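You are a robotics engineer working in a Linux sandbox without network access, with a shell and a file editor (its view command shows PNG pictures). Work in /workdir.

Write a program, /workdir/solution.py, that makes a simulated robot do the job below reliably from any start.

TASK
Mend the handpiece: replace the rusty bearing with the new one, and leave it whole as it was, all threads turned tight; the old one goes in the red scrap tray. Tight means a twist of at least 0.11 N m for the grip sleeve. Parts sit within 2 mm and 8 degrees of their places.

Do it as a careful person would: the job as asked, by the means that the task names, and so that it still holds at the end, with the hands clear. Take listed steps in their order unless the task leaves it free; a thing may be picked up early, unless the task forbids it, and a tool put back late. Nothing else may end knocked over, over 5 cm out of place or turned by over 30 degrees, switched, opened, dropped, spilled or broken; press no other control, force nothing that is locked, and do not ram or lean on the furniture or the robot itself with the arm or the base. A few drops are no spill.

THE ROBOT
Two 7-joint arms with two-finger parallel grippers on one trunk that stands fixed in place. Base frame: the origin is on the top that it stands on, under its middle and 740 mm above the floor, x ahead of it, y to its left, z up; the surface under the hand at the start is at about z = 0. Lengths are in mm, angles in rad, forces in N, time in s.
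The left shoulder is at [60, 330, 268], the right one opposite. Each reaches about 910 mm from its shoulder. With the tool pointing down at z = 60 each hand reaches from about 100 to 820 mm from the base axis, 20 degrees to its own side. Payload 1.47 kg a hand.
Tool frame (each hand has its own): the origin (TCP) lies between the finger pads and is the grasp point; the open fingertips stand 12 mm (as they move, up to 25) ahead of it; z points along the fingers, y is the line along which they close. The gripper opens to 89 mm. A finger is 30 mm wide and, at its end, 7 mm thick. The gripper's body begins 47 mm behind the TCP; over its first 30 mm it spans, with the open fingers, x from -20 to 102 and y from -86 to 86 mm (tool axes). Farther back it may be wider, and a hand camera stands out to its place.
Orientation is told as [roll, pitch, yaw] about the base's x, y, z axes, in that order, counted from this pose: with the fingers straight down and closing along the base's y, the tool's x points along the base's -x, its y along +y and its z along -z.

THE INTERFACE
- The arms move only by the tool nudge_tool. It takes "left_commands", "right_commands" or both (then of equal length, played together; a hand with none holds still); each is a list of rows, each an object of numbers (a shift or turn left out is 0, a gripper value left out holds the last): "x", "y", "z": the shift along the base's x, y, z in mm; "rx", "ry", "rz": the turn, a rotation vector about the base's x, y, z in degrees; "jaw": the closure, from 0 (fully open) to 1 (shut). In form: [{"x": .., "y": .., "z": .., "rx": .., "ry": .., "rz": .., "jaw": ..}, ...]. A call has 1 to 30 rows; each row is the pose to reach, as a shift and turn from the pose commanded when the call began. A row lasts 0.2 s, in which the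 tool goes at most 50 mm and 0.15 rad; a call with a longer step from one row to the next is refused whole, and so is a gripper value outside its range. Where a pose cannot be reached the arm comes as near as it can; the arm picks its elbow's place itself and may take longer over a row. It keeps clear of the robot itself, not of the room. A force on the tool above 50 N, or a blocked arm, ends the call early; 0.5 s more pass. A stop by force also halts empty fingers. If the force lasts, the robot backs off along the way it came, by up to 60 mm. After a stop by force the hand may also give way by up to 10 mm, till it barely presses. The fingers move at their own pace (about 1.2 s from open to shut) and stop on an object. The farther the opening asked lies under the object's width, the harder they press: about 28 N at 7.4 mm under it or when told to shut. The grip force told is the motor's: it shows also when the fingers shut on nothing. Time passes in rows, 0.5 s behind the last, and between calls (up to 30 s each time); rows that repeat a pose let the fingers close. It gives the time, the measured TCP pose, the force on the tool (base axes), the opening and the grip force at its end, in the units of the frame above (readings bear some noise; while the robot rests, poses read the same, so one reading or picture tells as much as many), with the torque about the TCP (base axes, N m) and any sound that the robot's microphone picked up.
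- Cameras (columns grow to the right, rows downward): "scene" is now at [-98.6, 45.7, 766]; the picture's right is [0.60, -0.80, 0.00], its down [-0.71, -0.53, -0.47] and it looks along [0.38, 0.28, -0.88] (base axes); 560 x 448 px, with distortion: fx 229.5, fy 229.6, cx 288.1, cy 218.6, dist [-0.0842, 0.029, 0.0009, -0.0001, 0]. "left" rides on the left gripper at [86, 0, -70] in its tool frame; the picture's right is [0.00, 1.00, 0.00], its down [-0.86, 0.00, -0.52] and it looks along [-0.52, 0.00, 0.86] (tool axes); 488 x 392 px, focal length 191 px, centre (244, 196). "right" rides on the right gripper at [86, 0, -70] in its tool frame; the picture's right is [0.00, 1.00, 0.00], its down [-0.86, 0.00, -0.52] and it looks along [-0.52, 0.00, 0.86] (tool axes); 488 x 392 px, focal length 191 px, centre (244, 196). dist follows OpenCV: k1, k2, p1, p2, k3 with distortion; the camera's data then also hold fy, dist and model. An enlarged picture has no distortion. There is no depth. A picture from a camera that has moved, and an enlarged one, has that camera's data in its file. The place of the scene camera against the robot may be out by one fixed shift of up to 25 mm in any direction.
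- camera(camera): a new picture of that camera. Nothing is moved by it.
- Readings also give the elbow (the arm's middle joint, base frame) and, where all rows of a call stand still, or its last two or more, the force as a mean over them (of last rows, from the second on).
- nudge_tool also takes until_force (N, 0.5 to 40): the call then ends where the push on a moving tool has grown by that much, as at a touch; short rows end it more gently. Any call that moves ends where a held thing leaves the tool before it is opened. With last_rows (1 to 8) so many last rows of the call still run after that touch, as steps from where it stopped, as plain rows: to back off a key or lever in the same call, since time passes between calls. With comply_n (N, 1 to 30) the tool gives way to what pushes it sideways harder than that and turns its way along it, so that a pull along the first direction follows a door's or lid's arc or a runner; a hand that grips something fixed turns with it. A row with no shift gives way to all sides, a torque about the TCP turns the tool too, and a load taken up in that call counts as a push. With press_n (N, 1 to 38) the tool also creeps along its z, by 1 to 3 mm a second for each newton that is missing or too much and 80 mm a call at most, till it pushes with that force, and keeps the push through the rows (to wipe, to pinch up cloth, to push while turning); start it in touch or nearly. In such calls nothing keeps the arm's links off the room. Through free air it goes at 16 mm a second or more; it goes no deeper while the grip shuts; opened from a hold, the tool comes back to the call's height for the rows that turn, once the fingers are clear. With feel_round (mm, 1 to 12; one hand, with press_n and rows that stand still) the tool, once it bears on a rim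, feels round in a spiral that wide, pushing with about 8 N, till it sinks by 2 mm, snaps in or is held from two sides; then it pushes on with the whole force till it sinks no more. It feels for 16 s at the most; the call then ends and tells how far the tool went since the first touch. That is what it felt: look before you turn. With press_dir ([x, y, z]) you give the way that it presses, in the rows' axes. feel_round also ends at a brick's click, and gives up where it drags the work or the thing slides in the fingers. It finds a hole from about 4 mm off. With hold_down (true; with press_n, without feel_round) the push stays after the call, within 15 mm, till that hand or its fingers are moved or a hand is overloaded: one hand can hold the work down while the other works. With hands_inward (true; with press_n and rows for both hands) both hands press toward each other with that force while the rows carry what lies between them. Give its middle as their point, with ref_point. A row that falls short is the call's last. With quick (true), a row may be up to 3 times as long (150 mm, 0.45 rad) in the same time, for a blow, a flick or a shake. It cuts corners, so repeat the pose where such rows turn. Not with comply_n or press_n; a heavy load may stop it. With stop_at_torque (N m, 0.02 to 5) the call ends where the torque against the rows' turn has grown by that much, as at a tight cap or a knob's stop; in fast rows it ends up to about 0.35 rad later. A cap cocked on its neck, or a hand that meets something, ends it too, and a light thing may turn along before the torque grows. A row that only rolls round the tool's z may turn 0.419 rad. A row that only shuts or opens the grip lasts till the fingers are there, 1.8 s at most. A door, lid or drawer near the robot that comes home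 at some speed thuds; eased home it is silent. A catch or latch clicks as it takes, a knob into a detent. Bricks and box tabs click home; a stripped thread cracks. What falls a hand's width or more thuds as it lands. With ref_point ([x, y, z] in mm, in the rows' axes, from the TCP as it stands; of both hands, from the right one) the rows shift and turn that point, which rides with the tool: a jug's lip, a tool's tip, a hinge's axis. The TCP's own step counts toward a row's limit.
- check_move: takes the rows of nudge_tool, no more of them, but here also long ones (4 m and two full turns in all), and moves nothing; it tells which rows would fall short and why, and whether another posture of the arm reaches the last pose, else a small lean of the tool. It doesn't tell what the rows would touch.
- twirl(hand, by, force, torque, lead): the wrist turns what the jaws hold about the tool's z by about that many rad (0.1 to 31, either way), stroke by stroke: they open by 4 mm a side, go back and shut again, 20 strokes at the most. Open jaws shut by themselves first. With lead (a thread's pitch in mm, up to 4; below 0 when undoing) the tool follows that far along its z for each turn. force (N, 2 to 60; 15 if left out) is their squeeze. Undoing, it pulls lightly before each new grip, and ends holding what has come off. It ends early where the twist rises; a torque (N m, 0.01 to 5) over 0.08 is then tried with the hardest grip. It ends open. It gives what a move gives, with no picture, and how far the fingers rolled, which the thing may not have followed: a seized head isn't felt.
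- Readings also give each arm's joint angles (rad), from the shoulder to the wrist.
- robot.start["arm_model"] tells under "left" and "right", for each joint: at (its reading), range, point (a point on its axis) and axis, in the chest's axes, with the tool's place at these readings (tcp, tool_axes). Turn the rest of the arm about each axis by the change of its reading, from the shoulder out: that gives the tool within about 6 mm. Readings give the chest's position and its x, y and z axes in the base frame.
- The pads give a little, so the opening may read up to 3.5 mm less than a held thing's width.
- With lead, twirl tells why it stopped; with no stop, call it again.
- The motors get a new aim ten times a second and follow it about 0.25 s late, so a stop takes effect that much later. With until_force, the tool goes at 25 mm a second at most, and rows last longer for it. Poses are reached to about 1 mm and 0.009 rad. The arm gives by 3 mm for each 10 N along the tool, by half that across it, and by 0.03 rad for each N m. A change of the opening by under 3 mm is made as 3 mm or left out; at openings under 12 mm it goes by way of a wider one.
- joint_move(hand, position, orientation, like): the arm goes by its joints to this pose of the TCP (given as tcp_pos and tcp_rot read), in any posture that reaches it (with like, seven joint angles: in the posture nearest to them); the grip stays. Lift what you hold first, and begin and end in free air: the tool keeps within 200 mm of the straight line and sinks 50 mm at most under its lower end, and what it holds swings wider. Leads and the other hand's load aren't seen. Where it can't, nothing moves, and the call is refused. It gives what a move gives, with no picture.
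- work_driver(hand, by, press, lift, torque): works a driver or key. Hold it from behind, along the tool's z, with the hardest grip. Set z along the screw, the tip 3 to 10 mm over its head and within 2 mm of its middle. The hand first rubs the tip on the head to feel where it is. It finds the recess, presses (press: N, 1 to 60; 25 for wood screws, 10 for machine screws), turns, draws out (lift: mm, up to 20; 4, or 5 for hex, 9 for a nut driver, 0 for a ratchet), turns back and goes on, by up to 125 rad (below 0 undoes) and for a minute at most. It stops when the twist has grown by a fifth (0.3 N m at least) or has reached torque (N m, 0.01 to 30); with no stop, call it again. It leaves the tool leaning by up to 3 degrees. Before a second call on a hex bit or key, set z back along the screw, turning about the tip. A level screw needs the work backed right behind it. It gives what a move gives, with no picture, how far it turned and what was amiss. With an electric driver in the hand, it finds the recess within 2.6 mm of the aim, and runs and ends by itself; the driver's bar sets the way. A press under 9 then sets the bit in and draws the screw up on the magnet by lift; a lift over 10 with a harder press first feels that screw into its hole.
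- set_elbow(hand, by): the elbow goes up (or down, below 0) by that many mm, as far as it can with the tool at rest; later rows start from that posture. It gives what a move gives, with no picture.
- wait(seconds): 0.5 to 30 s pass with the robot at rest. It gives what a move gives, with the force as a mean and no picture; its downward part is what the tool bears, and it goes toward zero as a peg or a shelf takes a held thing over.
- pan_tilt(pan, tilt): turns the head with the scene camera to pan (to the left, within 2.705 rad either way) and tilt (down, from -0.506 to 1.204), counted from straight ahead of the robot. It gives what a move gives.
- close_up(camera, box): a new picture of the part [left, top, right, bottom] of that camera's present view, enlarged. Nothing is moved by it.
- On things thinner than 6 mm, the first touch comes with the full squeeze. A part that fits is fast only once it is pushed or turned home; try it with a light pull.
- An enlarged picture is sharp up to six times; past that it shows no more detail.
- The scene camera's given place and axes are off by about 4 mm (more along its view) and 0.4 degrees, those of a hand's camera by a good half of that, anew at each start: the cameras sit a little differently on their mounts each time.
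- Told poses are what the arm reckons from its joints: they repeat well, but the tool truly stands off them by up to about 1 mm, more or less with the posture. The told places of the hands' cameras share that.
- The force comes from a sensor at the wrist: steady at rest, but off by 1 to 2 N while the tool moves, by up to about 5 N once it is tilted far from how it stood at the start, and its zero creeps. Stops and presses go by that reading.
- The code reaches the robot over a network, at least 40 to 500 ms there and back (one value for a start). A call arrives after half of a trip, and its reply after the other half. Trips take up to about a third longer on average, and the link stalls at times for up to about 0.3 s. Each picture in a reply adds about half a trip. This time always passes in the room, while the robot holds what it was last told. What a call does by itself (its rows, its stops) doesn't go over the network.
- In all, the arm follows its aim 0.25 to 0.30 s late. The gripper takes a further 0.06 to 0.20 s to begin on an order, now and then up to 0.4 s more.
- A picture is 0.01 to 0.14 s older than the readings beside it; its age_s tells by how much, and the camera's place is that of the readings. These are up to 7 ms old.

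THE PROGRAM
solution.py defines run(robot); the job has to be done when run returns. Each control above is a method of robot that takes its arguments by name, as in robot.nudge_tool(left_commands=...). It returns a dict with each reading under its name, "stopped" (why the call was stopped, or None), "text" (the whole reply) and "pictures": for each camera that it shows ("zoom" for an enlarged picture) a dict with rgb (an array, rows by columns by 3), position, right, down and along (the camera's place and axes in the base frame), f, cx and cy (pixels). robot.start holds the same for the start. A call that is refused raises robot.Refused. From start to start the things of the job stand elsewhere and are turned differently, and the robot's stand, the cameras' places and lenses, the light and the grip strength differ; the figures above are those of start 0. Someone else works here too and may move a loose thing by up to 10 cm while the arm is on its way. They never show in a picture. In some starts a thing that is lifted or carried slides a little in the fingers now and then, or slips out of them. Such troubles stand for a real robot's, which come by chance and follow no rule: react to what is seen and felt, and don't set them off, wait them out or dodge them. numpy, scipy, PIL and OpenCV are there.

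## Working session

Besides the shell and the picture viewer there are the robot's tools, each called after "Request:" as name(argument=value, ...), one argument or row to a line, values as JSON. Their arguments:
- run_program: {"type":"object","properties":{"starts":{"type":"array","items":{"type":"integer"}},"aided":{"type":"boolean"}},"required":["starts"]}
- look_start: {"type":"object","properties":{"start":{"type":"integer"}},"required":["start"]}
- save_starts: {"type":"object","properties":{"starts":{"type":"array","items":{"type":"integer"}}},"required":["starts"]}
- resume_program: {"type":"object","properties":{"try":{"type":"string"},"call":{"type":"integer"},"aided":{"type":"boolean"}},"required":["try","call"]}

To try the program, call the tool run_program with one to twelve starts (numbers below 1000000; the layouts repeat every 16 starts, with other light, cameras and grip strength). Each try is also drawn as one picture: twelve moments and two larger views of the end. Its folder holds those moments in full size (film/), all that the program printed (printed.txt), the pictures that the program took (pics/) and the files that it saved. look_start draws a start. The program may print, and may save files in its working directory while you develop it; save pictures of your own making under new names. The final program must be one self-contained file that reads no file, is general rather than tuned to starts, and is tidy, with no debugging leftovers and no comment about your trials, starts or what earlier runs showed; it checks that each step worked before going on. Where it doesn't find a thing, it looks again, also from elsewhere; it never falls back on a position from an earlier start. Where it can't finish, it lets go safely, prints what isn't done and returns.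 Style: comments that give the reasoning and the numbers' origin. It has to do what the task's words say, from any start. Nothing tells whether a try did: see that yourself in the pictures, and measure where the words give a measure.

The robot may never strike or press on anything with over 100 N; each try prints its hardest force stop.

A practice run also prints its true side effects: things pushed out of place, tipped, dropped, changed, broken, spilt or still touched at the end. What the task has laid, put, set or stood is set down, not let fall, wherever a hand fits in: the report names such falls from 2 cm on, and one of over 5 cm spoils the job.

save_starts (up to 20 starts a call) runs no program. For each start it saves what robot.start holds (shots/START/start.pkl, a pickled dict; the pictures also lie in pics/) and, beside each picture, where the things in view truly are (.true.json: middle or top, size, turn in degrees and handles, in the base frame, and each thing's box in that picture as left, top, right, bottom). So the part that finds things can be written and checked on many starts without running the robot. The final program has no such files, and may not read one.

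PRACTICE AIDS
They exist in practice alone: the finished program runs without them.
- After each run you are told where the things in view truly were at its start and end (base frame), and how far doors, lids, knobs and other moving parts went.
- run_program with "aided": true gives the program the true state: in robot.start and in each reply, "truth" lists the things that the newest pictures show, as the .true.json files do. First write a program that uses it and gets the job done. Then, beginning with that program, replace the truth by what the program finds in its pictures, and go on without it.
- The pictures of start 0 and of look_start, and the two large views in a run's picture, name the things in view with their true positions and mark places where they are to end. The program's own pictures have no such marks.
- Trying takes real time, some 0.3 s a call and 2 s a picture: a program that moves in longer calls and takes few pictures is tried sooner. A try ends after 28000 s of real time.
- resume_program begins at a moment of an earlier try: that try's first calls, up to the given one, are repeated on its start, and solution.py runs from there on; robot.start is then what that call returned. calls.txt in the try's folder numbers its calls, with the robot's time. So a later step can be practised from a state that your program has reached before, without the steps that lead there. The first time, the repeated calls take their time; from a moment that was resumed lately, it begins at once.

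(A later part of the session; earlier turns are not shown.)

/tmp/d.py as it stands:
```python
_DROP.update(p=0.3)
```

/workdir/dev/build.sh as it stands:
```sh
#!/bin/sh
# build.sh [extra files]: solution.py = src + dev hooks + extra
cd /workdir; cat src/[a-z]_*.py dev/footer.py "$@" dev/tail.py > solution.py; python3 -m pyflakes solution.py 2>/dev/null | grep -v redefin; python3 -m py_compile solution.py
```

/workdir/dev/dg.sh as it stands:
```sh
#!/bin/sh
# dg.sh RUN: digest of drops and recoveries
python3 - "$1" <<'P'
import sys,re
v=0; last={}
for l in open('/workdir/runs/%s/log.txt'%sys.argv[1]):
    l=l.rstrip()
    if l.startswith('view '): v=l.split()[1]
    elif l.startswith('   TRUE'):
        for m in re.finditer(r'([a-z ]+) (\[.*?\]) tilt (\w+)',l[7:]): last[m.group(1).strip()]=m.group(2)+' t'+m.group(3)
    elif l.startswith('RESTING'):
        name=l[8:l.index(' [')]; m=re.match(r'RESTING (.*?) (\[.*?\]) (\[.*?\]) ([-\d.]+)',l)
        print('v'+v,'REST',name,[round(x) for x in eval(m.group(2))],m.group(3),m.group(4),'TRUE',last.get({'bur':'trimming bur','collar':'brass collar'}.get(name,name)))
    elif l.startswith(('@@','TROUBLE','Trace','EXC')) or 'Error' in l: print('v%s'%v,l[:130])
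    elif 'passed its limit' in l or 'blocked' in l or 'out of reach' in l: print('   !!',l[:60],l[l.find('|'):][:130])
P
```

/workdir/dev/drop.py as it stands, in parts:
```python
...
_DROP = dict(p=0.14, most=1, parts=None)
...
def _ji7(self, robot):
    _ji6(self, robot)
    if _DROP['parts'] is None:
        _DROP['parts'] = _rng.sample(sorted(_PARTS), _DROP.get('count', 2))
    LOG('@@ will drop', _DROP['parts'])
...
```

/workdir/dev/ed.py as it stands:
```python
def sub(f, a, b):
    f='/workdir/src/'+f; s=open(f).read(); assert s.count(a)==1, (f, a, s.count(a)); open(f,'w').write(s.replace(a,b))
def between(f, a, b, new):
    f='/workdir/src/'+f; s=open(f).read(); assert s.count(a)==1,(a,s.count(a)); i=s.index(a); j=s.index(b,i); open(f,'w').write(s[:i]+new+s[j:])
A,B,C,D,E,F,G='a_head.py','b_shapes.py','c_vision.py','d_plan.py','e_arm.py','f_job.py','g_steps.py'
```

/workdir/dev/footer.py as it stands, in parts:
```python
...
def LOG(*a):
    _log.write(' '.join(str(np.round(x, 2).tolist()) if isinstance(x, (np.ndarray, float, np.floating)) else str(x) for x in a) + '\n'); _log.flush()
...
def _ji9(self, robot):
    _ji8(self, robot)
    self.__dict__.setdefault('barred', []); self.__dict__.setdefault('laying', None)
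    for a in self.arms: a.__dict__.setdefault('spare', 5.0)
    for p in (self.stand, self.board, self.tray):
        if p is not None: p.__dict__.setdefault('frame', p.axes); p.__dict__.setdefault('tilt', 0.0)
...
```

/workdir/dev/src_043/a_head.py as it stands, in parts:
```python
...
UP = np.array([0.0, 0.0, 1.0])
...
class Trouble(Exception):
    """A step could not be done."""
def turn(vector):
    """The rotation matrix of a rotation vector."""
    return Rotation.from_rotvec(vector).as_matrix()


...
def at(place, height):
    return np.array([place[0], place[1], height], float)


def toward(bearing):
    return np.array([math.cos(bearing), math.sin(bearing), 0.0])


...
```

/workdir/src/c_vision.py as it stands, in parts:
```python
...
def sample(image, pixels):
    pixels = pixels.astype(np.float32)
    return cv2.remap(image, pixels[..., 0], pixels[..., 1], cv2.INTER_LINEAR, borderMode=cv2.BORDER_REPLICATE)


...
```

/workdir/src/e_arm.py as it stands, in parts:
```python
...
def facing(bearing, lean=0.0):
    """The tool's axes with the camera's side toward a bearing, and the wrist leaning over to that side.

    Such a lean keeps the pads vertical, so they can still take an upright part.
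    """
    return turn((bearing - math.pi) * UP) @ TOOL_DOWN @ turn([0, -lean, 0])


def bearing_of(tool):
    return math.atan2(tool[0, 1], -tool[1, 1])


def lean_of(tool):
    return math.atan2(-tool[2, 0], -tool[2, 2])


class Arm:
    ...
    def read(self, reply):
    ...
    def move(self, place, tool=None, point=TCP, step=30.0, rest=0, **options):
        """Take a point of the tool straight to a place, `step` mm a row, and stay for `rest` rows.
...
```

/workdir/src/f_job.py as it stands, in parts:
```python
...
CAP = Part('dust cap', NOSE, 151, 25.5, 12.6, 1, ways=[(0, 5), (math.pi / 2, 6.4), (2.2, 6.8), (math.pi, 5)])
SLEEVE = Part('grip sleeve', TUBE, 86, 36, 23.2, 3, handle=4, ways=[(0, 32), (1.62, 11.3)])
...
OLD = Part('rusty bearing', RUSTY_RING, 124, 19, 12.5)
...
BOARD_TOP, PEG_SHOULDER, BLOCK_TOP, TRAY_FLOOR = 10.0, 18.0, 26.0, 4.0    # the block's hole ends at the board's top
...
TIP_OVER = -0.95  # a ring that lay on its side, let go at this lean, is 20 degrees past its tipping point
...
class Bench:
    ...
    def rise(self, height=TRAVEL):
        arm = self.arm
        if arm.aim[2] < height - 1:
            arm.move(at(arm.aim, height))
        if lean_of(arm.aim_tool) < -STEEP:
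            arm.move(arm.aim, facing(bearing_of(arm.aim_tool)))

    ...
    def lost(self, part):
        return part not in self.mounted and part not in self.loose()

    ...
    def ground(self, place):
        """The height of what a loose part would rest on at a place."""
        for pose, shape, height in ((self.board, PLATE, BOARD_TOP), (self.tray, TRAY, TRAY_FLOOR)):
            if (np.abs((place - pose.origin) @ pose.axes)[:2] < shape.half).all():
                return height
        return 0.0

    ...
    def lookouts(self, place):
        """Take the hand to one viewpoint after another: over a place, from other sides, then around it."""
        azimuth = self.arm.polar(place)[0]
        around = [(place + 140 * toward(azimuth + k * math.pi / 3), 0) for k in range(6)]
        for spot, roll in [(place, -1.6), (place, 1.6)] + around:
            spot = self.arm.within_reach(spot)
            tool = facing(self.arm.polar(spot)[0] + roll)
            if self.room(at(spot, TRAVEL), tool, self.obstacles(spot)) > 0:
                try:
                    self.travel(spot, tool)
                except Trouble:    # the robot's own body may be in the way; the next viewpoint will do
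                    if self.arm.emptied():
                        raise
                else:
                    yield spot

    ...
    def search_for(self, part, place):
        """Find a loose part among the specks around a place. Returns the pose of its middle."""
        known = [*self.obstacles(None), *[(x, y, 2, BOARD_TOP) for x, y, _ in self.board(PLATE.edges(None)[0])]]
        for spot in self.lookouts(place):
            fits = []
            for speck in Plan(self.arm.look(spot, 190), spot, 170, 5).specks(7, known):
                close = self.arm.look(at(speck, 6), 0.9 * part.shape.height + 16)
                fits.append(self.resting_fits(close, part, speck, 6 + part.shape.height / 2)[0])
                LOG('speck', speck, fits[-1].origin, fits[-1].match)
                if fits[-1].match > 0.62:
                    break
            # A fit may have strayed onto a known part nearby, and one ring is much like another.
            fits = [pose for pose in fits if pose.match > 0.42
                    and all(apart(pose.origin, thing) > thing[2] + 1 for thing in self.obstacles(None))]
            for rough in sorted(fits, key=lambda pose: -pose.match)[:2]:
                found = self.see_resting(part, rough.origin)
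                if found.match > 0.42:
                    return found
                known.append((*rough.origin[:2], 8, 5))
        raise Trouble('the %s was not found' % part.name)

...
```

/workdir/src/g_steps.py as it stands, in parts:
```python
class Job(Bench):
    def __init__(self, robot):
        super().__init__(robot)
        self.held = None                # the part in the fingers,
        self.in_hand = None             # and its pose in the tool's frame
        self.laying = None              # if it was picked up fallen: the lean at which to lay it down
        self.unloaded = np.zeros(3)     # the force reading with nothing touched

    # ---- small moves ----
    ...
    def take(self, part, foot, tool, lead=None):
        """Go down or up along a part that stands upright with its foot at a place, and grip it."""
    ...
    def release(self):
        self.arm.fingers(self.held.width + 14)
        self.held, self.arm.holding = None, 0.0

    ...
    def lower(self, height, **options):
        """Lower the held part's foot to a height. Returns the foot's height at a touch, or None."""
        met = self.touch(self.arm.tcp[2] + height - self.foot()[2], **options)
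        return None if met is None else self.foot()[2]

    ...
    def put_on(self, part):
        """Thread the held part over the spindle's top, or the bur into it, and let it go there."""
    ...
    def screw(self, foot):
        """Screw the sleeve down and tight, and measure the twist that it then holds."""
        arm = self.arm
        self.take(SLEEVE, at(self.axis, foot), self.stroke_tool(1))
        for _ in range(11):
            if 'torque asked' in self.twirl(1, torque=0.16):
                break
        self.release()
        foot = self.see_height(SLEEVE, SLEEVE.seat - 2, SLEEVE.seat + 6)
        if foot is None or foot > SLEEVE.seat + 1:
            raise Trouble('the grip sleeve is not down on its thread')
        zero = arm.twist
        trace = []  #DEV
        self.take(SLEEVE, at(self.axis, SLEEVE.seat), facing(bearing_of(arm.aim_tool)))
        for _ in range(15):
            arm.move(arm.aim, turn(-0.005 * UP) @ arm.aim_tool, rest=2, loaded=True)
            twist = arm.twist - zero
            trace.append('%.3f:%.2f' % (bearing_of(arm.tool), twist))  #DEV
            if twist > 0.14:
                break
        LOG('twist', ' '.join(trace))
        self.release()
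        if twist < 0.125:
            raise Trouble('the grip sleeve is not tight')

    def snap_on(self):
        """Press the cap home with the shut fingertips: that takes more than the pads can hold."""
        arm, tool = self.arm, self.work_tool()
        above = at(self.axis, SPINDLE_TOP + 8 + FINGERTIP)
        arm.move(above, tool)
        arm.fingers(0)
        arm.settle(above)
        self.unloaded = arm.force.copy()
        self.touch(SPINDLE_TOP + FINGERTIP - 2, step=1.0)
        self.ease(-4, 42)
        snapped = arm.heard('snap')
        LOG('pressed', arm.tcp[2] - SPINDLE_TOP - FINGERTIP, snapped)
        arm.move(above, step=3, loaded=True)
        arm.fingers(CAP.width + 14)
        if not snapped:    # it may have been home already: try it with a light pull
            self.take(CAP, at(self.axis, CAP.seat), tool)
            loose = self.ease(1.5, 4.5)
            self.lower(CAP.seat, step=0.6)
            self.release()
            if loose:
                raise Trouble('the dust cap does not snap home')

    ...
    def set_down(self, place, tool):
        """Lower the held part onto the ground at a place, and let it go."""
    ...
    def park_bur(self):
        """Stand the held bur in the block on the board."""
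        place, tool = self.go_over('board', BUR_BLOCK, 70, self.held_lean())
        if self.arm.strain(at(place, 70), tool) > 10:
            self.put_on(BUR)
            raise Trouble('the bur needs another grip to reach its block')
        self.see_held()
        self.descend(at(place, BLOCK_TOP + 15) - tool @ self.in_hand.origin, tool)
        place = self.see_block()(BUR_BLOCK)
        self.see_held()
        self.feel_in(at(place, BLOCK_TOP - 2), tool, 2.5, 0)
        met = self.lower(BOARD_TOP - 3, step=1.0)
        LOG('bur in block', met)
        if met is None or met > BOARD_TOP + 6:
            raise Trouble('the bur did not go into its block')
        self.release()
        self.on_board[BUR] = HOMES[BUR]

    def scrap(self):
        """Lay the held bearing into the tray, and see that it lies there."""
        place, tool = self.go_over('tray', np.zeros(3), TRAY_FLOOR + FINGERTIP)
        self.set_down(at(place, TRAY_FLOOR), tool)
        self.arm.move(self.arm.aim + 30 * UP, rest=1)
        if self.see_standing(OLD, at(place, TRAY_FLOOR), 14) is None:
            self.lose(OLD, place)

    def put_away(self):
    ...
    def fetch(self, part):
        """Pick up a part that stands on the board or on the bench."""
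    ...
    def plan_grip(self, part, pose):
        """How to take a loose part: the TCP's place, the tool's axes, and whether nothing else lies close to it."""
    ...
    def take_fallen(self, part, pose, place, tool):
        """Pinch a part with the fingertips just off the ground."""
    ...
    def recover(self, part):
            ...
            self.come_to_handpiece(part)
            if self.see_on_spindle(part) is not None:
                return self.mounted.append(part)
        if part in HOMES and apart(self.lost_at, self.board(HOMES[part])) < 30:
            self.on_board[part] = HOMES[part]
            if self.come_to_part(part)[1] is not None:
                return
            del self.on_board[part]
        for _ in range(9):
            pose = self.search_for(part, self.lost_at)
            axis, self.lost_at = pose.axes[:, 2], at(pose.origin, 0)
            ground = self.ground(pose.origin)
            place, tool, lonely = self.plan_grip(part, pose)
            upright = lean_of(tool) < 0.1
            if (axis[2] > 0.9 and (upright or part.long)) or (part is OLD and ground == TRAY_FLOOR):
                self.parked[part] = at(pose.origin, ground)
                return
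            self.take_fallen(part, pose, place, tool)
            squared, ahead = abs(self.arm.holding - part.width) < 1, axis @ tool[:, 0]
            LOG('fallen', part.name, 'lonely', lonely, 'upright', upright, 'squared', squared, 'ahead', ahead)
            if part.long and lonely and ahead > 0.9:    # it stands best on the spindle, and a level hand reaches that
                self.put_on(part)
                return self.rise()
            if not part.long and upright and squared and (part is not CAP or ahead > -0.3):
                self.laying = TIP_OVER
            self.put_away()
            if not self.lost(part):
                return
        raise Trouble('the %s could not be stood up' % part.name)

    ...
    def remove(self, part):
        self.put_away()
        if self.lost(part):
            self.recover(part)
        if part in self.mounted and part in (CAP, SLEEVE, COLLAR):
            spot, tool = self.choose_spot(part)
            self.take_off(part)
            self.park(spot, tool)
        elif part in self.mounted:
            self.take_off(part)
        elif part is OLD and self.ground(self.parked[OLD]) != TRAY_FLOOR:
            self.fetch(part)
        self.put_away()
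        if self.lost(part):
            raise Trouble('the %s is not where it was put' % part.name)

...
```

Request:
run_program(
  starts=[48,50,52,54,55,57,59,61],
  aided=true,
)

```text
start 48: the program ran to its end; ended at 1152 s after 574 calls; force stops 0; side effects: none; picture: runs/044_start48/film.png
truly, at the start (base frame, mm): new bearing middle [158.0, 237.0, 21.0], turned -82.0 degrees; trimming bur middle [265.0, 172.0, 169.0], turned -90.0 degrees; grip sleeve middle [265.0, 172.0, 118.0], turned -90.0 degrees; dust cap middle [265.0, 172.0, 156.0], turned -90.0 degrees; scrap top [225.0, 88.0, 4.0], turned -18.0 degrees; handpiece leaflet middle [584.0, 172.0, 133.0], turned -90.0 degrees
truly, at the end (base frame, mm): trimming bur middle [265.0, 172.0, 169.0], turned -105.0 degrees; grip sleeve middle [265.0, 172.0, 118.0], turned -152.0 degrees; dust cap middle [265.0, 172.0, 156.0], turned -98.0 degrees; scrap top [225.0, 88.0, 4.0], turned -18.0 degrees; red scrap tray middle [225.0, 88.0, 10.0], turned -18.0 degrees; parts board middle [177.0, 218.0, 13.0], turned -82.0 degrees; handpiece leaflet middle [584.0, 172.0, 133.0], turned -90.0 degrees
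Done: the new bearing is in, the handpiece is whole and tight, the old bearing is in the tray.

start 50: the program ran to its end; ended at 1222 s after 576 calls; force stops 0; side effects: none; picture: runs/044_start50/film.png
truly, at the start (base frame, mm): new bearing middle [291.0, 329.0, 21.0], turned -75.0 degrees; trimming bur middle [265.0, 172.0, 169.0], turned -90.0 degrees; grip sleeve middle [265.0, 172.0, 118.0], turned -90.0 degrees; dust cap middle [265.0, 172.0, 156.0], turned -90.0 degrees; scrap top [350.0, 180.0, 4.0], turned -91.0 degrees; handpiece leaflet middle [584.0, 172.0, 133.0], turned -90.0 degrees; upper articulator frame middle [403.0, -100.0, 10.0], turned -90.0 degrees; yellow lower cast middle [249.0, -57.0, 17.0], turned -90.0 degrees; red scrap tray middle [350.0, 180.0, 10.0], turned -91.0 degrees; black mounting plate middle [250.0, -152.0, 7.0], turned -90.0 degrees
truly, at the end (base frame, mm): new bearing middle [265.0, 172.0, 127.0], turned -78.0 degrees; trimming bur middle [333.0, 318.0, 36.0], turned -57.0 degrees; grip sleeve middle [265.0, 172.0, 118.0], turned -47.0 degrees; dust cap middle [226.0, -29.0, 5.0], turned -62.0 degrees; rusty bearing middle [348.0, 181.0, 7.0], turned -66.0 degrees; scrap top [350.0, 180.0, 4.0], turned -91.0 degrees; yellow lower cast middle [249.0, -57.0, 17.0], turned -90.0 degrees; black mounting plate middle [250.0, -152.0, 7.0], turned -90.0 degrees; upper articulator frame middle [403.0, -100.0, 10.0], turned -90.0 degrees
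Stopped: the dust cap is not where it was. Not done: fit the dust cap; fit the bur.

start 52: the program ran to its end; ended at 3540 s after 1129 calls; force stops 0; side effects: none; picture: runs/044_start52/film.png
truly, at the start (base frame, mm): new bearing middle [302.0, 488.0, 21.0], turned -104.0 degrees; trimming bur middle [215.0, 422.0, 169.0], turned -90.0 degrees; grip sleeve middle [215.0, 422.0, 118.0], turned -90.0 degrees; dust cap middle [215.0, 422.0, 156.0], turned -90.0 degrees; scrap top [106.0, 592.0, 4.0], turned 3.0 degrees; red scrap tray middle [106.0, 592.0, 10.0], turned 3.0 degrees; red post middle [364.0, -136.0, 50.0], turned -90.0 degrees; lower articulator frame middle [250.0, -20.0, 14.0], turned -90.0 degrees; articulator leaflet middle [579.0, -20.0, 133.0], turned -90.0 degrees; cross bar middle [385.0, -20.0, 4.0], turned -90.0 degrees
truly, at the end (base frame, mm): trimming bur middle [330.0, 458.0, 36.0], turned -86.0 degrees; grip sleeve middle [215.0, 422.0, 118.0], turned -90.0 degrees; dust cap middle [-73.0, 349.0, 5.0], turned 99.0 degrees; scrap top [106.0, 592.0, 4.0], turned 3.0 degrees; flask clamp middle [245.0, -685.0, 103.0], turned -90.0 degrees
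Stopped: the hand was stopped on its way to [-71. 349. 238.]. Not done: take off the dust cap; take off the grip sleeve; take off the collar; take off the rusty bearing; fit the new bearing; fit the collar; fit the grip sleeve; fit the dust cap; fit the bur.

start 54: the program ran to its end; ended at 3412 s after 1403 calls; force stops 0; side effects: none; picture: runs/044_start54/film.png
truly, at the start (base frame, mm): trimming bur middle [265.0, 172.0, 169.0], turned -90.0 degrees; grip sleeve middle [265.0, 172.0, 118.0], turned -90.0 degrees; dust cap middle [265.0, 172.0, 156.0], turned -90.0 degrees; scrap top [214.0, 94.0, 4.0], turned 42.0 degrees
truly, at the end (base frame, mm): trimming bur middle [354.0, 239.0, 36.0], turned -72.0 degrees; grip sleeve middle [488.0, -148.0, 11.0], turned -171.0 degrees; dust cap middle [388.0, 139.0, 5.0], turned 61.0 degrees; scrap top [209.0, 82.0, 4.0], turned 47.0 degrees; black mounting plate middle [250.0, -152.0, 7.0], turned -90.0 degrees; upper articulator frame middle [403.0, -100.0, 10.0], turned -90.0 degrees; yellow lower cast middle [249.0, -57.0, 17.0], turned -90.0 degrees; lower articulator frame middle [300.0, -270.0, 14.0], turned -90.0 degrees; cross bar middle [435.0, -270.0, 4.0], turned -90.0 degrees; red post middle [414.0, -386.0, 50.0], turned -90.0 degrees; articulator leaflet middle [629.0, -270.0, 133.0], turned -90.0 degrees
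Stopped: the grip sleeve was not found. Not done: take off the grip sleeve; take off the collar; take off the rusty bearing; fit the new bearing; fit the collar; fit the grip sleeve; fit the dust cap; fit the bur.

start 55: the program ran to its end; ended at 1006 s after 519 calls; force stops 0; side effects: hp rusty was dropped, not set down; picture: runs/044_start55/film.png
truly, at the start (base frame, mm): trimming bur middle [265.0, 172.0, 169.0], turned -90.0 degrees; grip sleeve middle [265.0, 172.0, 118.0], turned -90.0 degrees; dust cap middle [265.0, 172.0, 156.0], turned -90.0 degrees; scrap top [233.0, 79.0, 4.0], turned -176.0 degrees; upper articulator frame middle [403.0, -100.0, 10.0], turned -90.0 degrees; handpiece leaflet middle [597.0, 174.0, 133.0], turned -90.0 degrees; yellow lower cast middle [249.0, -57.0, 17.0], turned -90.0 degrees; parts board middle [405.0, 163.0, 13.0], turned -128.0 degrees; red scrap tray middle [233.0, 79.0, 10.0], turned -176.0 degrees; black mounting plate middle [250.0, -152.0, 7.0], turned -90.0 degrees
truly, at the end (base frame, mm): trimming bur middle [265.0, 172.0, 169.0], turned -96.0 degrees; grip sleeve middle [265.0, 172.0, 118.0], turned -105.0 degrees; dust cap middle [265.0, 172.0, 156.0], turned -87.0 degrees; scrap top [233.0, 79.0, 4.0], turned -176.0 degrees; red scrap tray middle [233.0, 79.0, 10.0], turned -176.0 degrees; parts board middle [405.0, 163.0, 13.0], turned -127.0 degrees
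Done: the new bearing is in, the handpiece is whole and tight, the old bearing is in the tray.

start 57: the program ran to its end; ended at 963 s after 488 calls; force stops 0; side effects: none; picture: runs/044_start57/film.png
truly, at the start (base frame, mm): trimming bur middle [165.0, 172.0, 169.0], turned -90.0 degrees; grip sleeve middle [165.0, 172.0, 118.0], turned -90.0 degrees; dust cap middle [165.0, 172.0, 156.0], turned -90.0 degrees; scrap top [223.0, 96.0, 4.0], turned -143.0 degrees; handpiece leaflet middle [507.0, 167.0, 133.0], turned -90.0 degrees
truly, at the end (base frame, mm): trimming bur middle [165.0, 172.0, 169.0], turned -80.0 degrees; grip sleeve middle [165.0, 172.0, 118.0], turned -92.0 degrees; dust cap middle [165.0, 172.0, 156.0], turned -85.0 degrees; scrap top [223.0, 96.0, 4.0], turned -143.0 degrees; red scrap tray middle [223.0, 96.0, 10.0], turned -143.0 degrees; parts board middle [70.0, 179.0, 13.0], turned -85.0 degrees; plaster mould middle [155.0, -651.0, 14.0], turned -90.0 degrees; guide pin middle [314.0, -554.0, 61.0], turned -90.0 degrees; gold flask bottom middle [155.0, -773.0, 17.0], turned -90.0 degrees; yellow lower cast middle [149.0, -57.0, 17.0], turned -90.0 degrees
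Done: the new bearing is in, the handpiece is whole and tight, the old bearing is in the tray.

start 59: the program ran to its end; ended at 3793 s after 2080 calls; force stops 0; side effects: none; picture: runs/044_start59/film.png
truly, at the start (base frame, mm): new bearing middle [323.0, 223.0, 21.0], turned -64.0 degrees; trimming bur middle [265.0, 172.0, 169.0], turned -90.0 degrees; grip sleeve middle [265.0, 172.0, 118.0], turned -90.0 degrees; dust cap middle [265.0, 172.0, 156.0], turned -90.0 degrees; scrap top [228.0, 82.0, 4.0], turned 140.0 degrees; handpiece leaflet middle [584.0, 172.0, 133.0], turned -90.0 degrees; upper articulator frame middle [403.0, -100.0, 10.0], turned -90.0 degrees; yellow lower cast middle [249.0, -57.0, 17.0], turned -90.0 degrees
truly, at the end (base frame, mm): grip sleeve middle [395.0, 121.0, 11.0], turned -138.0 degrees; dust cap middle [299.0, 307.0, 5.0], turned -101.0 degrees; scrap top [228.0, 82.0, 4.0], turned 140.0 degrees; handpiece leaflet middle [584.0, 172.0, 133.0], turned -90.0 degrees; parts board middle [347.0, 210.0, 13.0], turned -63.0 degrees; red scrap tray middle [228.0, 82.0, 10.0], turned 140.0 degrees; yellow lower cast middle [249.0, -57.0, 17.0], turned -90.0 degrees; upper articulator frame middle [403.0, -100.0, 10.0], turned -90.0 degrees
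Stopped: the grip sleeve could not be stood up. Not done: take off the grip sleeve; take off the collar; take off the rusty bearing; fit the new bearing; fit the collar; fit the grip sleeve; fit the dust cap; fit the bur.

start 61: the program ran to its end; ended at 1461 s after 734 calls; force stops 0; side effects: hp rusty was dropped, not set down; picture: runs/044_start61/film.png
truly, at the start (base frame, mm): grip sleeve middle [265.0, 222.0, 118.0], turned -90.0 degrees; dust cap middle [265.0, 222.0, 156.0], turned -90.0 degrees; scrap top [351.0, 201.0, 4.0], turned -133.0 degrees
truly, at the end (base frame, mm): trimming bur middle [265.0, 222.0, 169.0], turned -91.0 degrees; grip sleeve middle [265.0, 222.0, 118.0], turned -89.0 degrees; dust cap middle [265.0, 222.0, 156.0], turned -1.0 degrees; scrap top [351.0, 201.0, 4.0], turned -133.0 degrees; red scrap tray middle [351.0, 201.0, 10.0], turned -133.0 degrees; parts board middle [310.0, 336.0, 13.0], turned -105.0 degrees; handpiece leaflet middle [584.0, 222.0, 133.0], turned -90.0 degrees; yellow lower cast middle [249.0, -7.0, 17.0], turned -90.0 degrees
Done: the new bearing is in, the handpiece is whole and tight, the old bearing is in the tray.
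```

```bash
cd /workdir; sed -i "s/elif l.startswith(('@@',/elif l.startswith(('@@','fallen',/" dev/dg.sh; for s in 48 50 52 54 55 57 59 61; do echo == $s; dev/dg.sh 044_start$s | cut -c1-150| head -19; done
```

```text
== 48
v0 @@ will drop ['dust cap', 'grip sleeve']
v25 @@@@ dropping grip sleeve [281.66, 166.76, 175.5]
v25 TROUBLE the part has left the fingers
v38 REST grip sleeve [229, 67, 16] [0.95, -0.3, -0.07] 0.29 TRUE [397, 14, 11] t92
v41 REST grip sleeve [194, 97, 16] [0.24, 0.97, -0.05] 0.27 TRUE [397, 14, 11] t92
v48 REST grip sleeve [397, 13, 11] [0.55, -0.84, -0.02] 0.7 TRUE [397, 14, 11] t92
v49 fallen grip sleeve lonely True upright True squared True ahead 1.0
v90 @@@@ dropping dust cap [265.15, 171.86, 161.28]
v90 TROUBLE the part has left the fingers
== 50
v0 @@ will drop ['dust cap', 'grip sleeve']
v21 @@@@ dropping dust cap [196.13, 36.56, 106.5]
v21 TROUBLE the part has left the fingers
v29 REST dust cap [226, -29, 5] [-0.01, 0.02, 1.0] 0.63 TRUE [226, -29, 5] t0
v33 @@@@ dropping grip sleeve [344.51, 106.76, 175.9]
v33 TROUBLE the part has left the fingers
v40 REST grip sleeve [352, 100, 32] [0.0, -0.0, 1.0] 0.83 TRUE [352, 99, 32] t0
v74 TROUBLE the dust cap is not where it was
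v81 REST dust cap [226, -29, 5] [0.0, 0.0, 1.0] 0.72 TRUE [226, -29, 5] t0
v85 TROUBLE the dust cap is not where it was
v92 REST dust cap [225, -29, 5] [0.0, -0.01, 1.0] 0.7 TRUE [226, -29, 5] t0
v96 TROUBLE the dust cap is not where it was
v103 REST dust cap [226, -29, 5] [0.0, 0.01, 1.0] 0.71 TRUE [226, -29, 5] t0
v107 TROUBLE the dust cap is not where it was
v114 REST dust cap [225, -29, 5] [0.02, -0.01, 1.0] 0.66 TRUE [226, -29, 5] t0
v118 TROUBLE the dust cap is not where it was
v125 REST dust cap [226, -29, 5] [0.0, 0.0, 1.0] 0.71 TRUE [226, -29, 5] t0
v129 TROUBLE the dust cap is not where it was
== 52
v0 @@ will drop ['dust cap', 'rusty bearing']
v21 @@@@ dropping dust cap [223.21, 461.64, 175.7]
v21 TROUBLE the part has left the fingers
v34 REST dust cap [333, 624, 7] [-0.78, 0.21, -0.59] 0.09 TRUE [-73, 349, 5] t180
v37 REST dust cap [386, 614, 7] [0.66, -0.75, 0.0] 0.1 TRUE [-73, 349, 5] t180
v56 REST dust cap [204, 632, 6] [-0.0, 1.0, -0.09] 0.15 TRUE [-73, 349, 5] t180
v59 REST dust cap [153, 630, 6] [-0.5, -0.87, -0.01] 0.17 TRUE [-73, 349, 5] t180
v70 REST dust cap [357, 698, 6] [1.0, -0.02, -0.09] 0.14 TRUE [-73, 349, 5] t180
v73 REST dust cap [189, 644, 7] [0.18, 0.79, -0.58] 0.17 TRUE [-73, 349, 5] t180
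v84 REST dust cap [268, 641, 6] [-0.01, 0.84, -0.55] 0.21 TRUE [-73, 349, 5] t180
v87 REST dust cap [81, 629, 11] [-0.03, 1.0, 0.04] 0.31 TRUE [-73, 349, 5] t180
v98 REST dust cap [72, 561, 10] [0.2, 0.98, 0.01] 0.2 TRUE [-73, 349, 5] t180
v101 REST dust cap [61, 612, 11] [-0.82, -0.03, -0.57] 0.19 TRUE [-73, 349, 5] t180
v112 REST dust cap [214, 214, 6] [-0.09, 1.0, 0.02] 0.23 TRUE [-73, 349, 5] t180
v115 REST dust cap [172, 196, 7] [-0.82, 0.08, -0.56] 0.2 TRUE [-73, 349, 5] t180
v117 TROUBLE the dust cap was not found
v130 REST dust cap [396, 629, 6] [-0.36, 0.93, 0.02] 0.1 TRUE [-73, 349, 5] t180
v133 REST dust cap [342, 629, 6] [0.29, -0.96, -0.01] 0.1 TRUE [-73, 349, 5] t180
v144 REST dust cap [412, 645, 6] [0.08, -1.0, 0.03] 0.24 TRUE [-73, 349, 5] t180
== 54
v0 @@ will drop ['grip sleeve', 'dust cap']
v27 @@@@ dropping grip sleeve [270.96, 163.36, 176.37]
v27 TROUBLE the part has left the fingers
v34 REST grip sleeve [245, -41, 12] [0.94, 0.35, -0.06] 0.2 TRUE [488, -148, 11] t92
v45 REST grip sleeve [194, 76, 15] [0.71, -0.7, -0.04] 0.27 TRUE [488, -148, 11] t92
v48 REST grip sleeve [202, 84, 15] [0.64, -0.77, -0.06] 0.21 TRUE [488, -148, 11] t92
v54 REST grip sleeve [493, -134, 12] [-0.08, -1.0, -0.04] 0.11 TRUE [488, -148, 11] t92
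v57 REST grip sleeve [469, -66, 11] [0.0, 0.99, -0.14] 0.2 TRUE [488, -148, 11] t92
v68 REST grip sleeve [285, 250, 12] [0.98, 0.16, -0.05] 0.15 TRUE [488, -148, 11] t92
v71 REST grip sleeve [475, 347, 12] [-1.0, 0.06, -0.03] 0.18 TRUE [488, -148, 11] t92
v82 REST grip sleeve [482, 399, 10] [-0.99, -0.08, -0.08] 0.1 TRUE [488, -148, 11] t92
v85 REST grip sleeve [305, 387, 11] [0.97, 0.22, -0.08] 0.11 TRUE [488, -148, 11] t92
v96 REST grip sleeve [201, 82, 16] [-0.66, 0.75, -0.05] 0.27 TRUE [488, -148, 11] t92
v99 REST grip sleeve [192, 75, 16] [0.66, -0.75, -0.06] 0.31 TRUE [488, -148, 11] t92
v110 REST grip sleeve [191, 71, 16] [0.6, -0.8, -0.03] 0.28 TRUE [488, -148, 11] t92
v113 REST grip sleeve [238, 116, 16] [0.74, -0.68, -0.04] 0.43 TRUE [488, -148, 11] t92
v114 TROUBLE the fingers closed to 2.7 mm on the grip sleeve
v127 REST grip sleeve [232, 108, 15] [0.84, -0.54, -0.05] 0.36 TRUE [488, -148, 11] t92
v130 REST grip sleeve [223, 68, 17] [0.71, 0.7, -0.07] 0.23 TRUE [488, -148, 11] t92
== 55
v0 @@ will drop ['rusty bearing', 'new bearing']
v35 @@@@ dropping rusty bearing [233.94, 79.65, 218.37]
v35 TROUBLE the part has left the fingers
v45 REST rusty bearing [216, 44, 11] [0.21, -0.98, -0.06] 0.3 TRUE [214, 97, 7] t0
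v48 REST rusty bearing [188, 98, 10] [-1.0, -0.04, -0.01] 0.18 TRUE [214, 97, 7] t0
v53 REST rusty bearing [214, 97, 6] [0.05, -0.01, 1.0] 0.75 TRUE [214, 97, 7] t0
v73 TROUBLE the grip sleeve is not tight
== 57
v0 @@ will drop ['new bearing', 'rusty bearing']
v41 @@@@ dropping new bearing [164.17, 172.1, 162.58]
   !!   l t883 c435 [88.9, 179.0, 99.6] b-123 tilt [61.0, 99.0] F  )
v66 TROUBLE the fingers met something on the way to the bur
== 59
v0 @@ will drop ['grip sleeve', 'rusty bearing']
v18 TROUBLE the bur did not go into its block
v31 @@@@ dropping grip sleeve [385.56, 122.1, 176.0]
v31 TROUBLE the part has left the fingers
v38 REST grip sleeve [428, 38, 10] [0.99, -0.11, -0.02] 0.57 TRUE [428, 38, 11] t92
v39 fallen grip sleeve lonely False upright True squared True ahead -0.98
v45 REST grip sleeve [397, 115, 10] [0.2, 0.98, -0.02] 0.55 TRUE [397, 114, 11] t92
v46 fallen grip sleeve lonely False upright True squared True ahead 1.0
v52 REST grip sleeve [395, 122, 11] [0.65, -0.76, -0.02] 0.64 TRUE [395, 121, 11] t92
v53 fallen grip sleeve lonely False upright True squared True ahead 1.0
v59 REST grip sleeve [396, 121, 11] [0.65, -0.76, -0.02] 0.67 TRUE [395, 121, 11] t92
v60 fallen grip sleeve lonely False upright True squared True ahead 1.0
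v66 REST grip sleeve [395, 122, 11] [0.65, -0.76, -0.02] 0.67 TRUE [395, 122, 11] t92
v67 fallen grip sleeve lonely False upright True squared True ahead 1.0
v73 REST grip sleeve [396, 121, 11] [0.64, -0.76, -0.02] 0.66 TRUE [396, 121, 11] t92
v74 fallen grip sleeve lonely False upright True squared True ahead 1.0
v80 REST grip sleeve [395, 122, 11] [0.65, -0.76, -0.02] 0.64 TRUE [395, 122, 11] t92
v81 fallen grip sleeve lonely False upright True squared True ahead 1.0
v87 REST grip sleeve [395, 122, 10] [0.64, -0.77, -0.03] 0.66 TRUE [395, 122, 11] t92
== 61
v0 @@ will drop ['rusty bearing', 'dust cap']
v20 @@@@ dropping dust cap [225.08, 142.08, 176.5]
v20 TROUBLE the part has left the fingers
v27 REST dust cap [228, 138, 5] [0.91, -0.41, -0.0] 0.66 TRUE [228, 138, 6] t90
v28 fallen dust cap lonely True upright True squared False ahead 0.0
v36 REST dust cap [336, 147, 6] [0.52, 0.85, -0.01] 0.19 TRUE [214, 127, 6] t90
v39 REST dust cap [305, 174, 7] [0.68, 0.72, -0.13] 0.27 TRUE [214, 127, 6] t90
v50 REST dust cap [336, -41, 6] [-0.34, 0.94, -0.01] 0.19 TRUE [214, 127, 6] t90
v53 REST dust cap [268, 7, 7] [0.19, -0.78, -0.59] 0.19 TRUE [214, 127, 6] t90
v64 REST dust cap [274, 18, 7] [0.76, 0.26, -0.6] 0.19 TRUE [214, 127, 6] t90
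v67 REST dust cap [269, -23, 6] [0.99, -0.16, -0.02] 0.21 TRUE [214, 127, 6] t90
v72 REST dust cap [214, 127, 6] [0.61, -0.79, 0.01] 0.77 TRUE [214, 127, 6] t90
v73 fallen dust cap lonely True upright True squared True ahead 1.0
v79 REST dust cap [203, 112, 4] [0.0, -0.01, 1.0] 0.72 TRUE [203, 112, 5] t0
v93 @@@@ dropping rusty bearing [349.71, 202.35, 91.24]
v93 TROUBLE the part has left the fingers
v101 REST rusty bearing [395, 201, 10] [0.68, -0.73, -0.0] 0.25 TRUE [351, 201, 7] t0
v108 REST rusty bearing [351, 251, 10] [-0.64, 0.76, -0.1] 0.3 TRUE [351, 201, 7] t0
v111 REST rusty bearing [351, 159, 11] [0.73, -0.68, -0.1] 0.29 TRUE [351, 201, 7] t0
```

```bash
cd /workdir; grep -B16 -A8 "TROUBLE the bur did not go" runs/044_start59/log.txt | cut -c1-190; echo; grep "^stance\|TROUBLE\|out of reach" runs/044_start57/log.txt | cut -c1-300 | tail -14; echo; grep -B6 -m1 "TROUBLE the dust cap is not where" runs/044_start50/log.txt | cut -c1-160; grep -B14 "TROUBLE the grip sleeve is not tight" runs/044_start55/log.txt | grep "^twist" | cut -c1-260; grep "torque asked\|twist" runs/044_start55/log.txt | cut -c1-420 | head
```

```text
   TRUE trimming bur [365, 219, 82] tilt 1
  l t74 c51 [365.0, 219.4, 109.6] b-20 tilt [2.0, -1.0] F [0.1, -0.2, 0.0] q137 [0.6, -0.2, 0.1] w 5.6 
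   TRUE trimming bur [365, 219, 68] tilt 1
  l t75 c52 [364.7, 219.2, 95.2] b-20 tilt [2.0, -1.0] F [0.1, 0.0, 0.1] q137 [0.6, -0.2, 0.1] w 5.6 
view 17
block [0.26, -0.21, 0.0] 0.37
view 18
held bur [-0.4, 0.55, 55.67] 0.56 was [-0.4, 0.09, 53.83]
   TRUE trimming bur [365, 219, 57] tilt 1
  l t77 c55 [365.3, 219.0, 84.6] b-20 tilt [1.0, -0.0] F [0.1, 0.0, 0.1] q137 [0.6, -0.2, 0.1] w 5.6 
   TRUE trimming bur [365, 219, 47] tilt 0
  l t81 c56 [365.1, 218.8, 74.4] b-20 tilt [2.0, -1.0] F [0.2, -0.2, 0.0] q137 [0.6, -0.2, 0.1] w 5.6 
entry bur [0.0, -0.0, 0.0] None
   TRUE new bearing [324, 223, 21] tilt 0; trimming bur [366, 219, 36] tilt 0; parts board [348, 210, 13] tilt 0
  l t84 c57 [365.7, 218.7, 63.5] b-20 tilt [2.0, -1.0] F [0.0, -0.2, 1.7] q137 [0.6, -0.2, 0.0] w 5.6 
bur in block None
TROUBLE the bur did not go into its block
view 19
   TRUE new bearing [323, 223, 21] tilt 0; trimming bur [365, 219, 210] tilt 0; parts board [347, 211, 13] tilt 0
  l t86 c59 [364.9, 219.2, 237.3] b-20 tilt [2.0, -1.0] F [-0.3, -0.2, -0.1] q137 [0.6, -0.2, 0.1] w 5.6 
==== step remove bur 4
stance [364.86, 218.77, 70.0] 0.0 0.0 -0.0 30.0 30
  l t87 c60 [365.2, 219.2, 237.7] b-20 tilt [2.0, -1.0] F [0.0, -0.1, -0.1] q137 [0.6, -0.2, 0.1] w 5.6 
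  l t88 c61 [365.2, 219.2, 237.7] b-20 tilt [2.0, -1.0] F [0.0, -0.1, -0.1] q137 [0.6, -0.2, 0.1] w 5.6 
view 20

stance [164.79, 172.02, 120.0] 0.0 0.0 -0.0 30.0 30
stance [298.0, 298.0, 36.0] -0.61 0.0 -1.23 30.0 30
stance [298.0, 298.0, 36.0] -0.62 0.0 -0.0 40.17 30
stance [164.96, 172.09, 120.0] 0.0 -0.0 -0.0 30.0 30
stance [274.0, 210.0, 25.5] 0.77 0.0 -1.53 30.0 30
stance [274.0, 210.0, 25.5] 0.77 0.0 -0.0 40.25 30
stance [164.87, 171.51, 120.0] 0.0 0.0 -0.0 30.0 30
stance [164.96, 171.71, 120.0] 0.0 0.0 -0.0 30.0 30
stance [89.7, 181.41, 64.0] -0.77 0.12 -1.53 2.74 2.74
  l t883 c435 [88.9, 179.0, 99.6] b-123 tilt [61.0, 99.0] F [1.1, -0.1, -0.2] q137 [1.2, 0.4, -0.9] w 18.7 left hand out of reach, approached as far as the arm can: row 2 (row 2: the arm would meet the robot's body; short by 5.0 mm and 0.0 rad)
TROUBLE the fingers met something on the way to the bur
stance [90.03, 181.34, 64.0] 0.15 0.16 -0.31 0.99 0.99
stance [89.95, 181.12, 64.0] 0.15 0.16 -0.31 1.18 1.18
stance [164.96, 171.71, 120.0] 0.0 0.16 -0.0 30.0 30

  l t904 c409 [224.8, -30.3, 237.8] b-48 tilt [-2.0, -2.0] F [0.7, 0.2, -0.6] q137 [0.6, 0.5, 0.2] w 26.4 
  l t905 c410 [225.2, -29.0, 238.1] b-48 tilt [-2.0, -2.0] F [0.6, -0.1, 0.0] q137 [0.6, 0.5, 0.2] w 26.4 
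  l t907 c411 [225.8, -29.4, 109.8] b-48 tilt [-2.0, -2.0] F [0.6, 0.1, -0.1] q137 [0.6, 0.5, 0.3] w 26.4 
  l t910 c412 [226.1, -29.2, 50.2] b-48 tilt [-2.0, -2.0] F [0.4, 0.0, -0.5] q137 [0.6, 0.5, 0.4] w 26.4 
view 74
standing dust cap [225.92, -29.43, 0.0] [0.31, 0.0, 0.0] 0.28
TROUBLE the dust cap is not where it was
twist -1.015:-0.02 -1.015:-0.03 -1.021:0.09 -1.029:0.06 -1.030:0.00 -1.037:0.11 -1.042:0.13 -1.044:0.08 -1.050:0.12 -1.054:0.13 -1.060:0.13 -1.065:0.12 -1.070:0.12 -1.077:0.13 -1.077:0.11
  l t830 c396 [264.9, 171.7, 122.1] b-58 tilt [4.0, -3.0] F [0.2, -0.6, -1.1] q137 [0.5, 0.1, -0.4] w 36.3 fingers rolled: 1.414 | strokes: 3 | stopped: the twist at the wrist rose to the torque asked for
twist -1.015:-0.02 -1.015:-0.03 -1.021:0.09 -1.029:0.06 -1.030:0.00 -1.037:0.11 -1.042:0.13 -1.044:0.08 -1.050:0.12 -1.054:0.13 -1.060:0.13 -1.065:0.12 -1.070:0.12 -1.077:0.13 -1.077:0.11
  l t885 c431 [265.1, 172.2, 122.5] b41 tilt [-3.0, 0.0] F [0.2, -0.9, -0.9] q137 [0.1, 0.6, 1.0] w 35.3 fingers rolled: 0.017 | strokes: 2 | stopped: the twist at the wrist rose to the torque asked for
twist 0.712:0.15
```

```bash
cd /workdir; cat > /tmp/e2.py <<'X'
from ed import *
sub(G, "met = self.lower(BOARD_TOP - 3, step=1.0)", "met = self.lower(BOARD_TOP - 7, step=1.0)")
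between(G, "        zero = arm.twist\n", "    def snap_on(self):", '''        # The twist grows by about 1 N m a radian. Aim well over the 0.11 N m asked, short of the 0.2 it came with.
        zero, twist = arm.twist, 0.0
        trace = []  #DEV
        self.take(SLEEVE, at(self.axis, SLEEVE.seat), facing(bearing_of(arm.aim_tool)))
        for _ in range(40):
            arm.move(arm.aim, turn(-0.005 * UP) @ arm.aim_tool, rest=2, loaded=True)
            twist = max(twist, arm.twist - zero)
            trace.append('%.3f:%.2f' % (bearing_of(arm.tool), arm.twist - zero))  #DEV
            if twist > 0.155:
                break
        LOG('twist', ' '.join(trace))
        self.release()
        if twist < 0.135:
            raise Trouble('the grip sleeve is not tight')

''')
sub(G, '''        self.set_down(at(place, TRAY_FLOOR), tool)
''', '''        self.set_down(at(place, TRAY_FLOOR), tool)
        self.scrapped = True
''')
sub(G, "        self.unloaded = np.zeros(3)     # the force reading with nothing touched\n",
       "        self.unloaded = np.zeros(3)     # the force reading with nothing touched\n"
       "        self.scrapped = False           # whether the old bearing may stay as it lies in the tray\n")
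between(G, "        for _ in range(9):\n            pose = self.search_for", "            self.put_away()\n            if not self.lost(part):", '''        for moves in range(9):
            pose = self.search_for(part, self.lost_at)
            axis, ground, self.lost_at = pose.axes[:, 2], self.ground(pose.origin), at(pose.origin, 0)
            place, tool, lonely = self.plan_grip(part, pose)
            in_the_open, stands, plumb = lonely or moves > 0, axis[2] > 0.9, lean_of(tool) < 0.1
            if part is OLD:    # if it has fallen into the tray, try once to lift it and set it down as it should be
                done, self.scrapped = self.scrapped and ground == TRAY_FLOOR, ground == TRAY_FLOOR
            else:
                done = stands and (part.long or (in_the_open and plumb))
            if done:
                self.parked[part] = at(pose.origin, ground)
                return
            self.take_fallen(part, pose, place, tool)
            squared, ahead = abs(self.arm.holding - part.width) < 1, axis @ tool[:, 0]
            LOG('fallen', part.name, 'lonely', lonely, 'plumb', plumb, 'squared', squared, 'ahead', ahead)
            if part.long and in_the_open and ahead > 0.9:    # it stands best on the spindle; a level hand reaches that
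                self.put_on(part)
                return self.rise()
            if plumb and squared and not (part.long or stands) and (part is not CAP or ahead > -0.3):
                self.laying = TIP_OVER
''')
sub(G, '''        elif part is OLD and self.ground(self.parked[OLD]) != TRAY_FLOOR:
            self.fetch(part)
''', '')
sub(F, "                if found.match > 0.42:\n                    return found", "                if found.match > (0.5 if part.long else 0.42):    # straight edges are common\n                    return found")
sub(F, "around = [(place + 140 * toward(azimuth + k * math.pi / 3), 0) for k in range(6)]",
       "around = [(place + far * toward(azimuth + k * math.pi / 3), 0) for far in (140, 300) for k in range(6)]")
X
./py /tmp/e2.py; sed -i "s/self.__dict__.setdefault('laying', None)/self.__dict__.setdefault('laying', None); self.__dict__.setdefault('scrapped', False)/" dev/footer.py
python3 - <<'X'
s=open('/workdir/dev/drop.py').read()
s=s.replace("_rng.sample(sorted(_PARTS), _DROP.get('count', 2))","_rng.sample(_DROP.get('among', sorted(_PARTS)), _DROP.get('count', 2))")
open('/workdir/dev/drop.py','w').write(s)
X
echo "_DROP.update(p=0.2, among=['bur','collar','rusty bearing','dust cap'])" > /tmp/d.py; dev/build.sh dev/drop.py /tmp/d.py
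```

```text
(no output)
```

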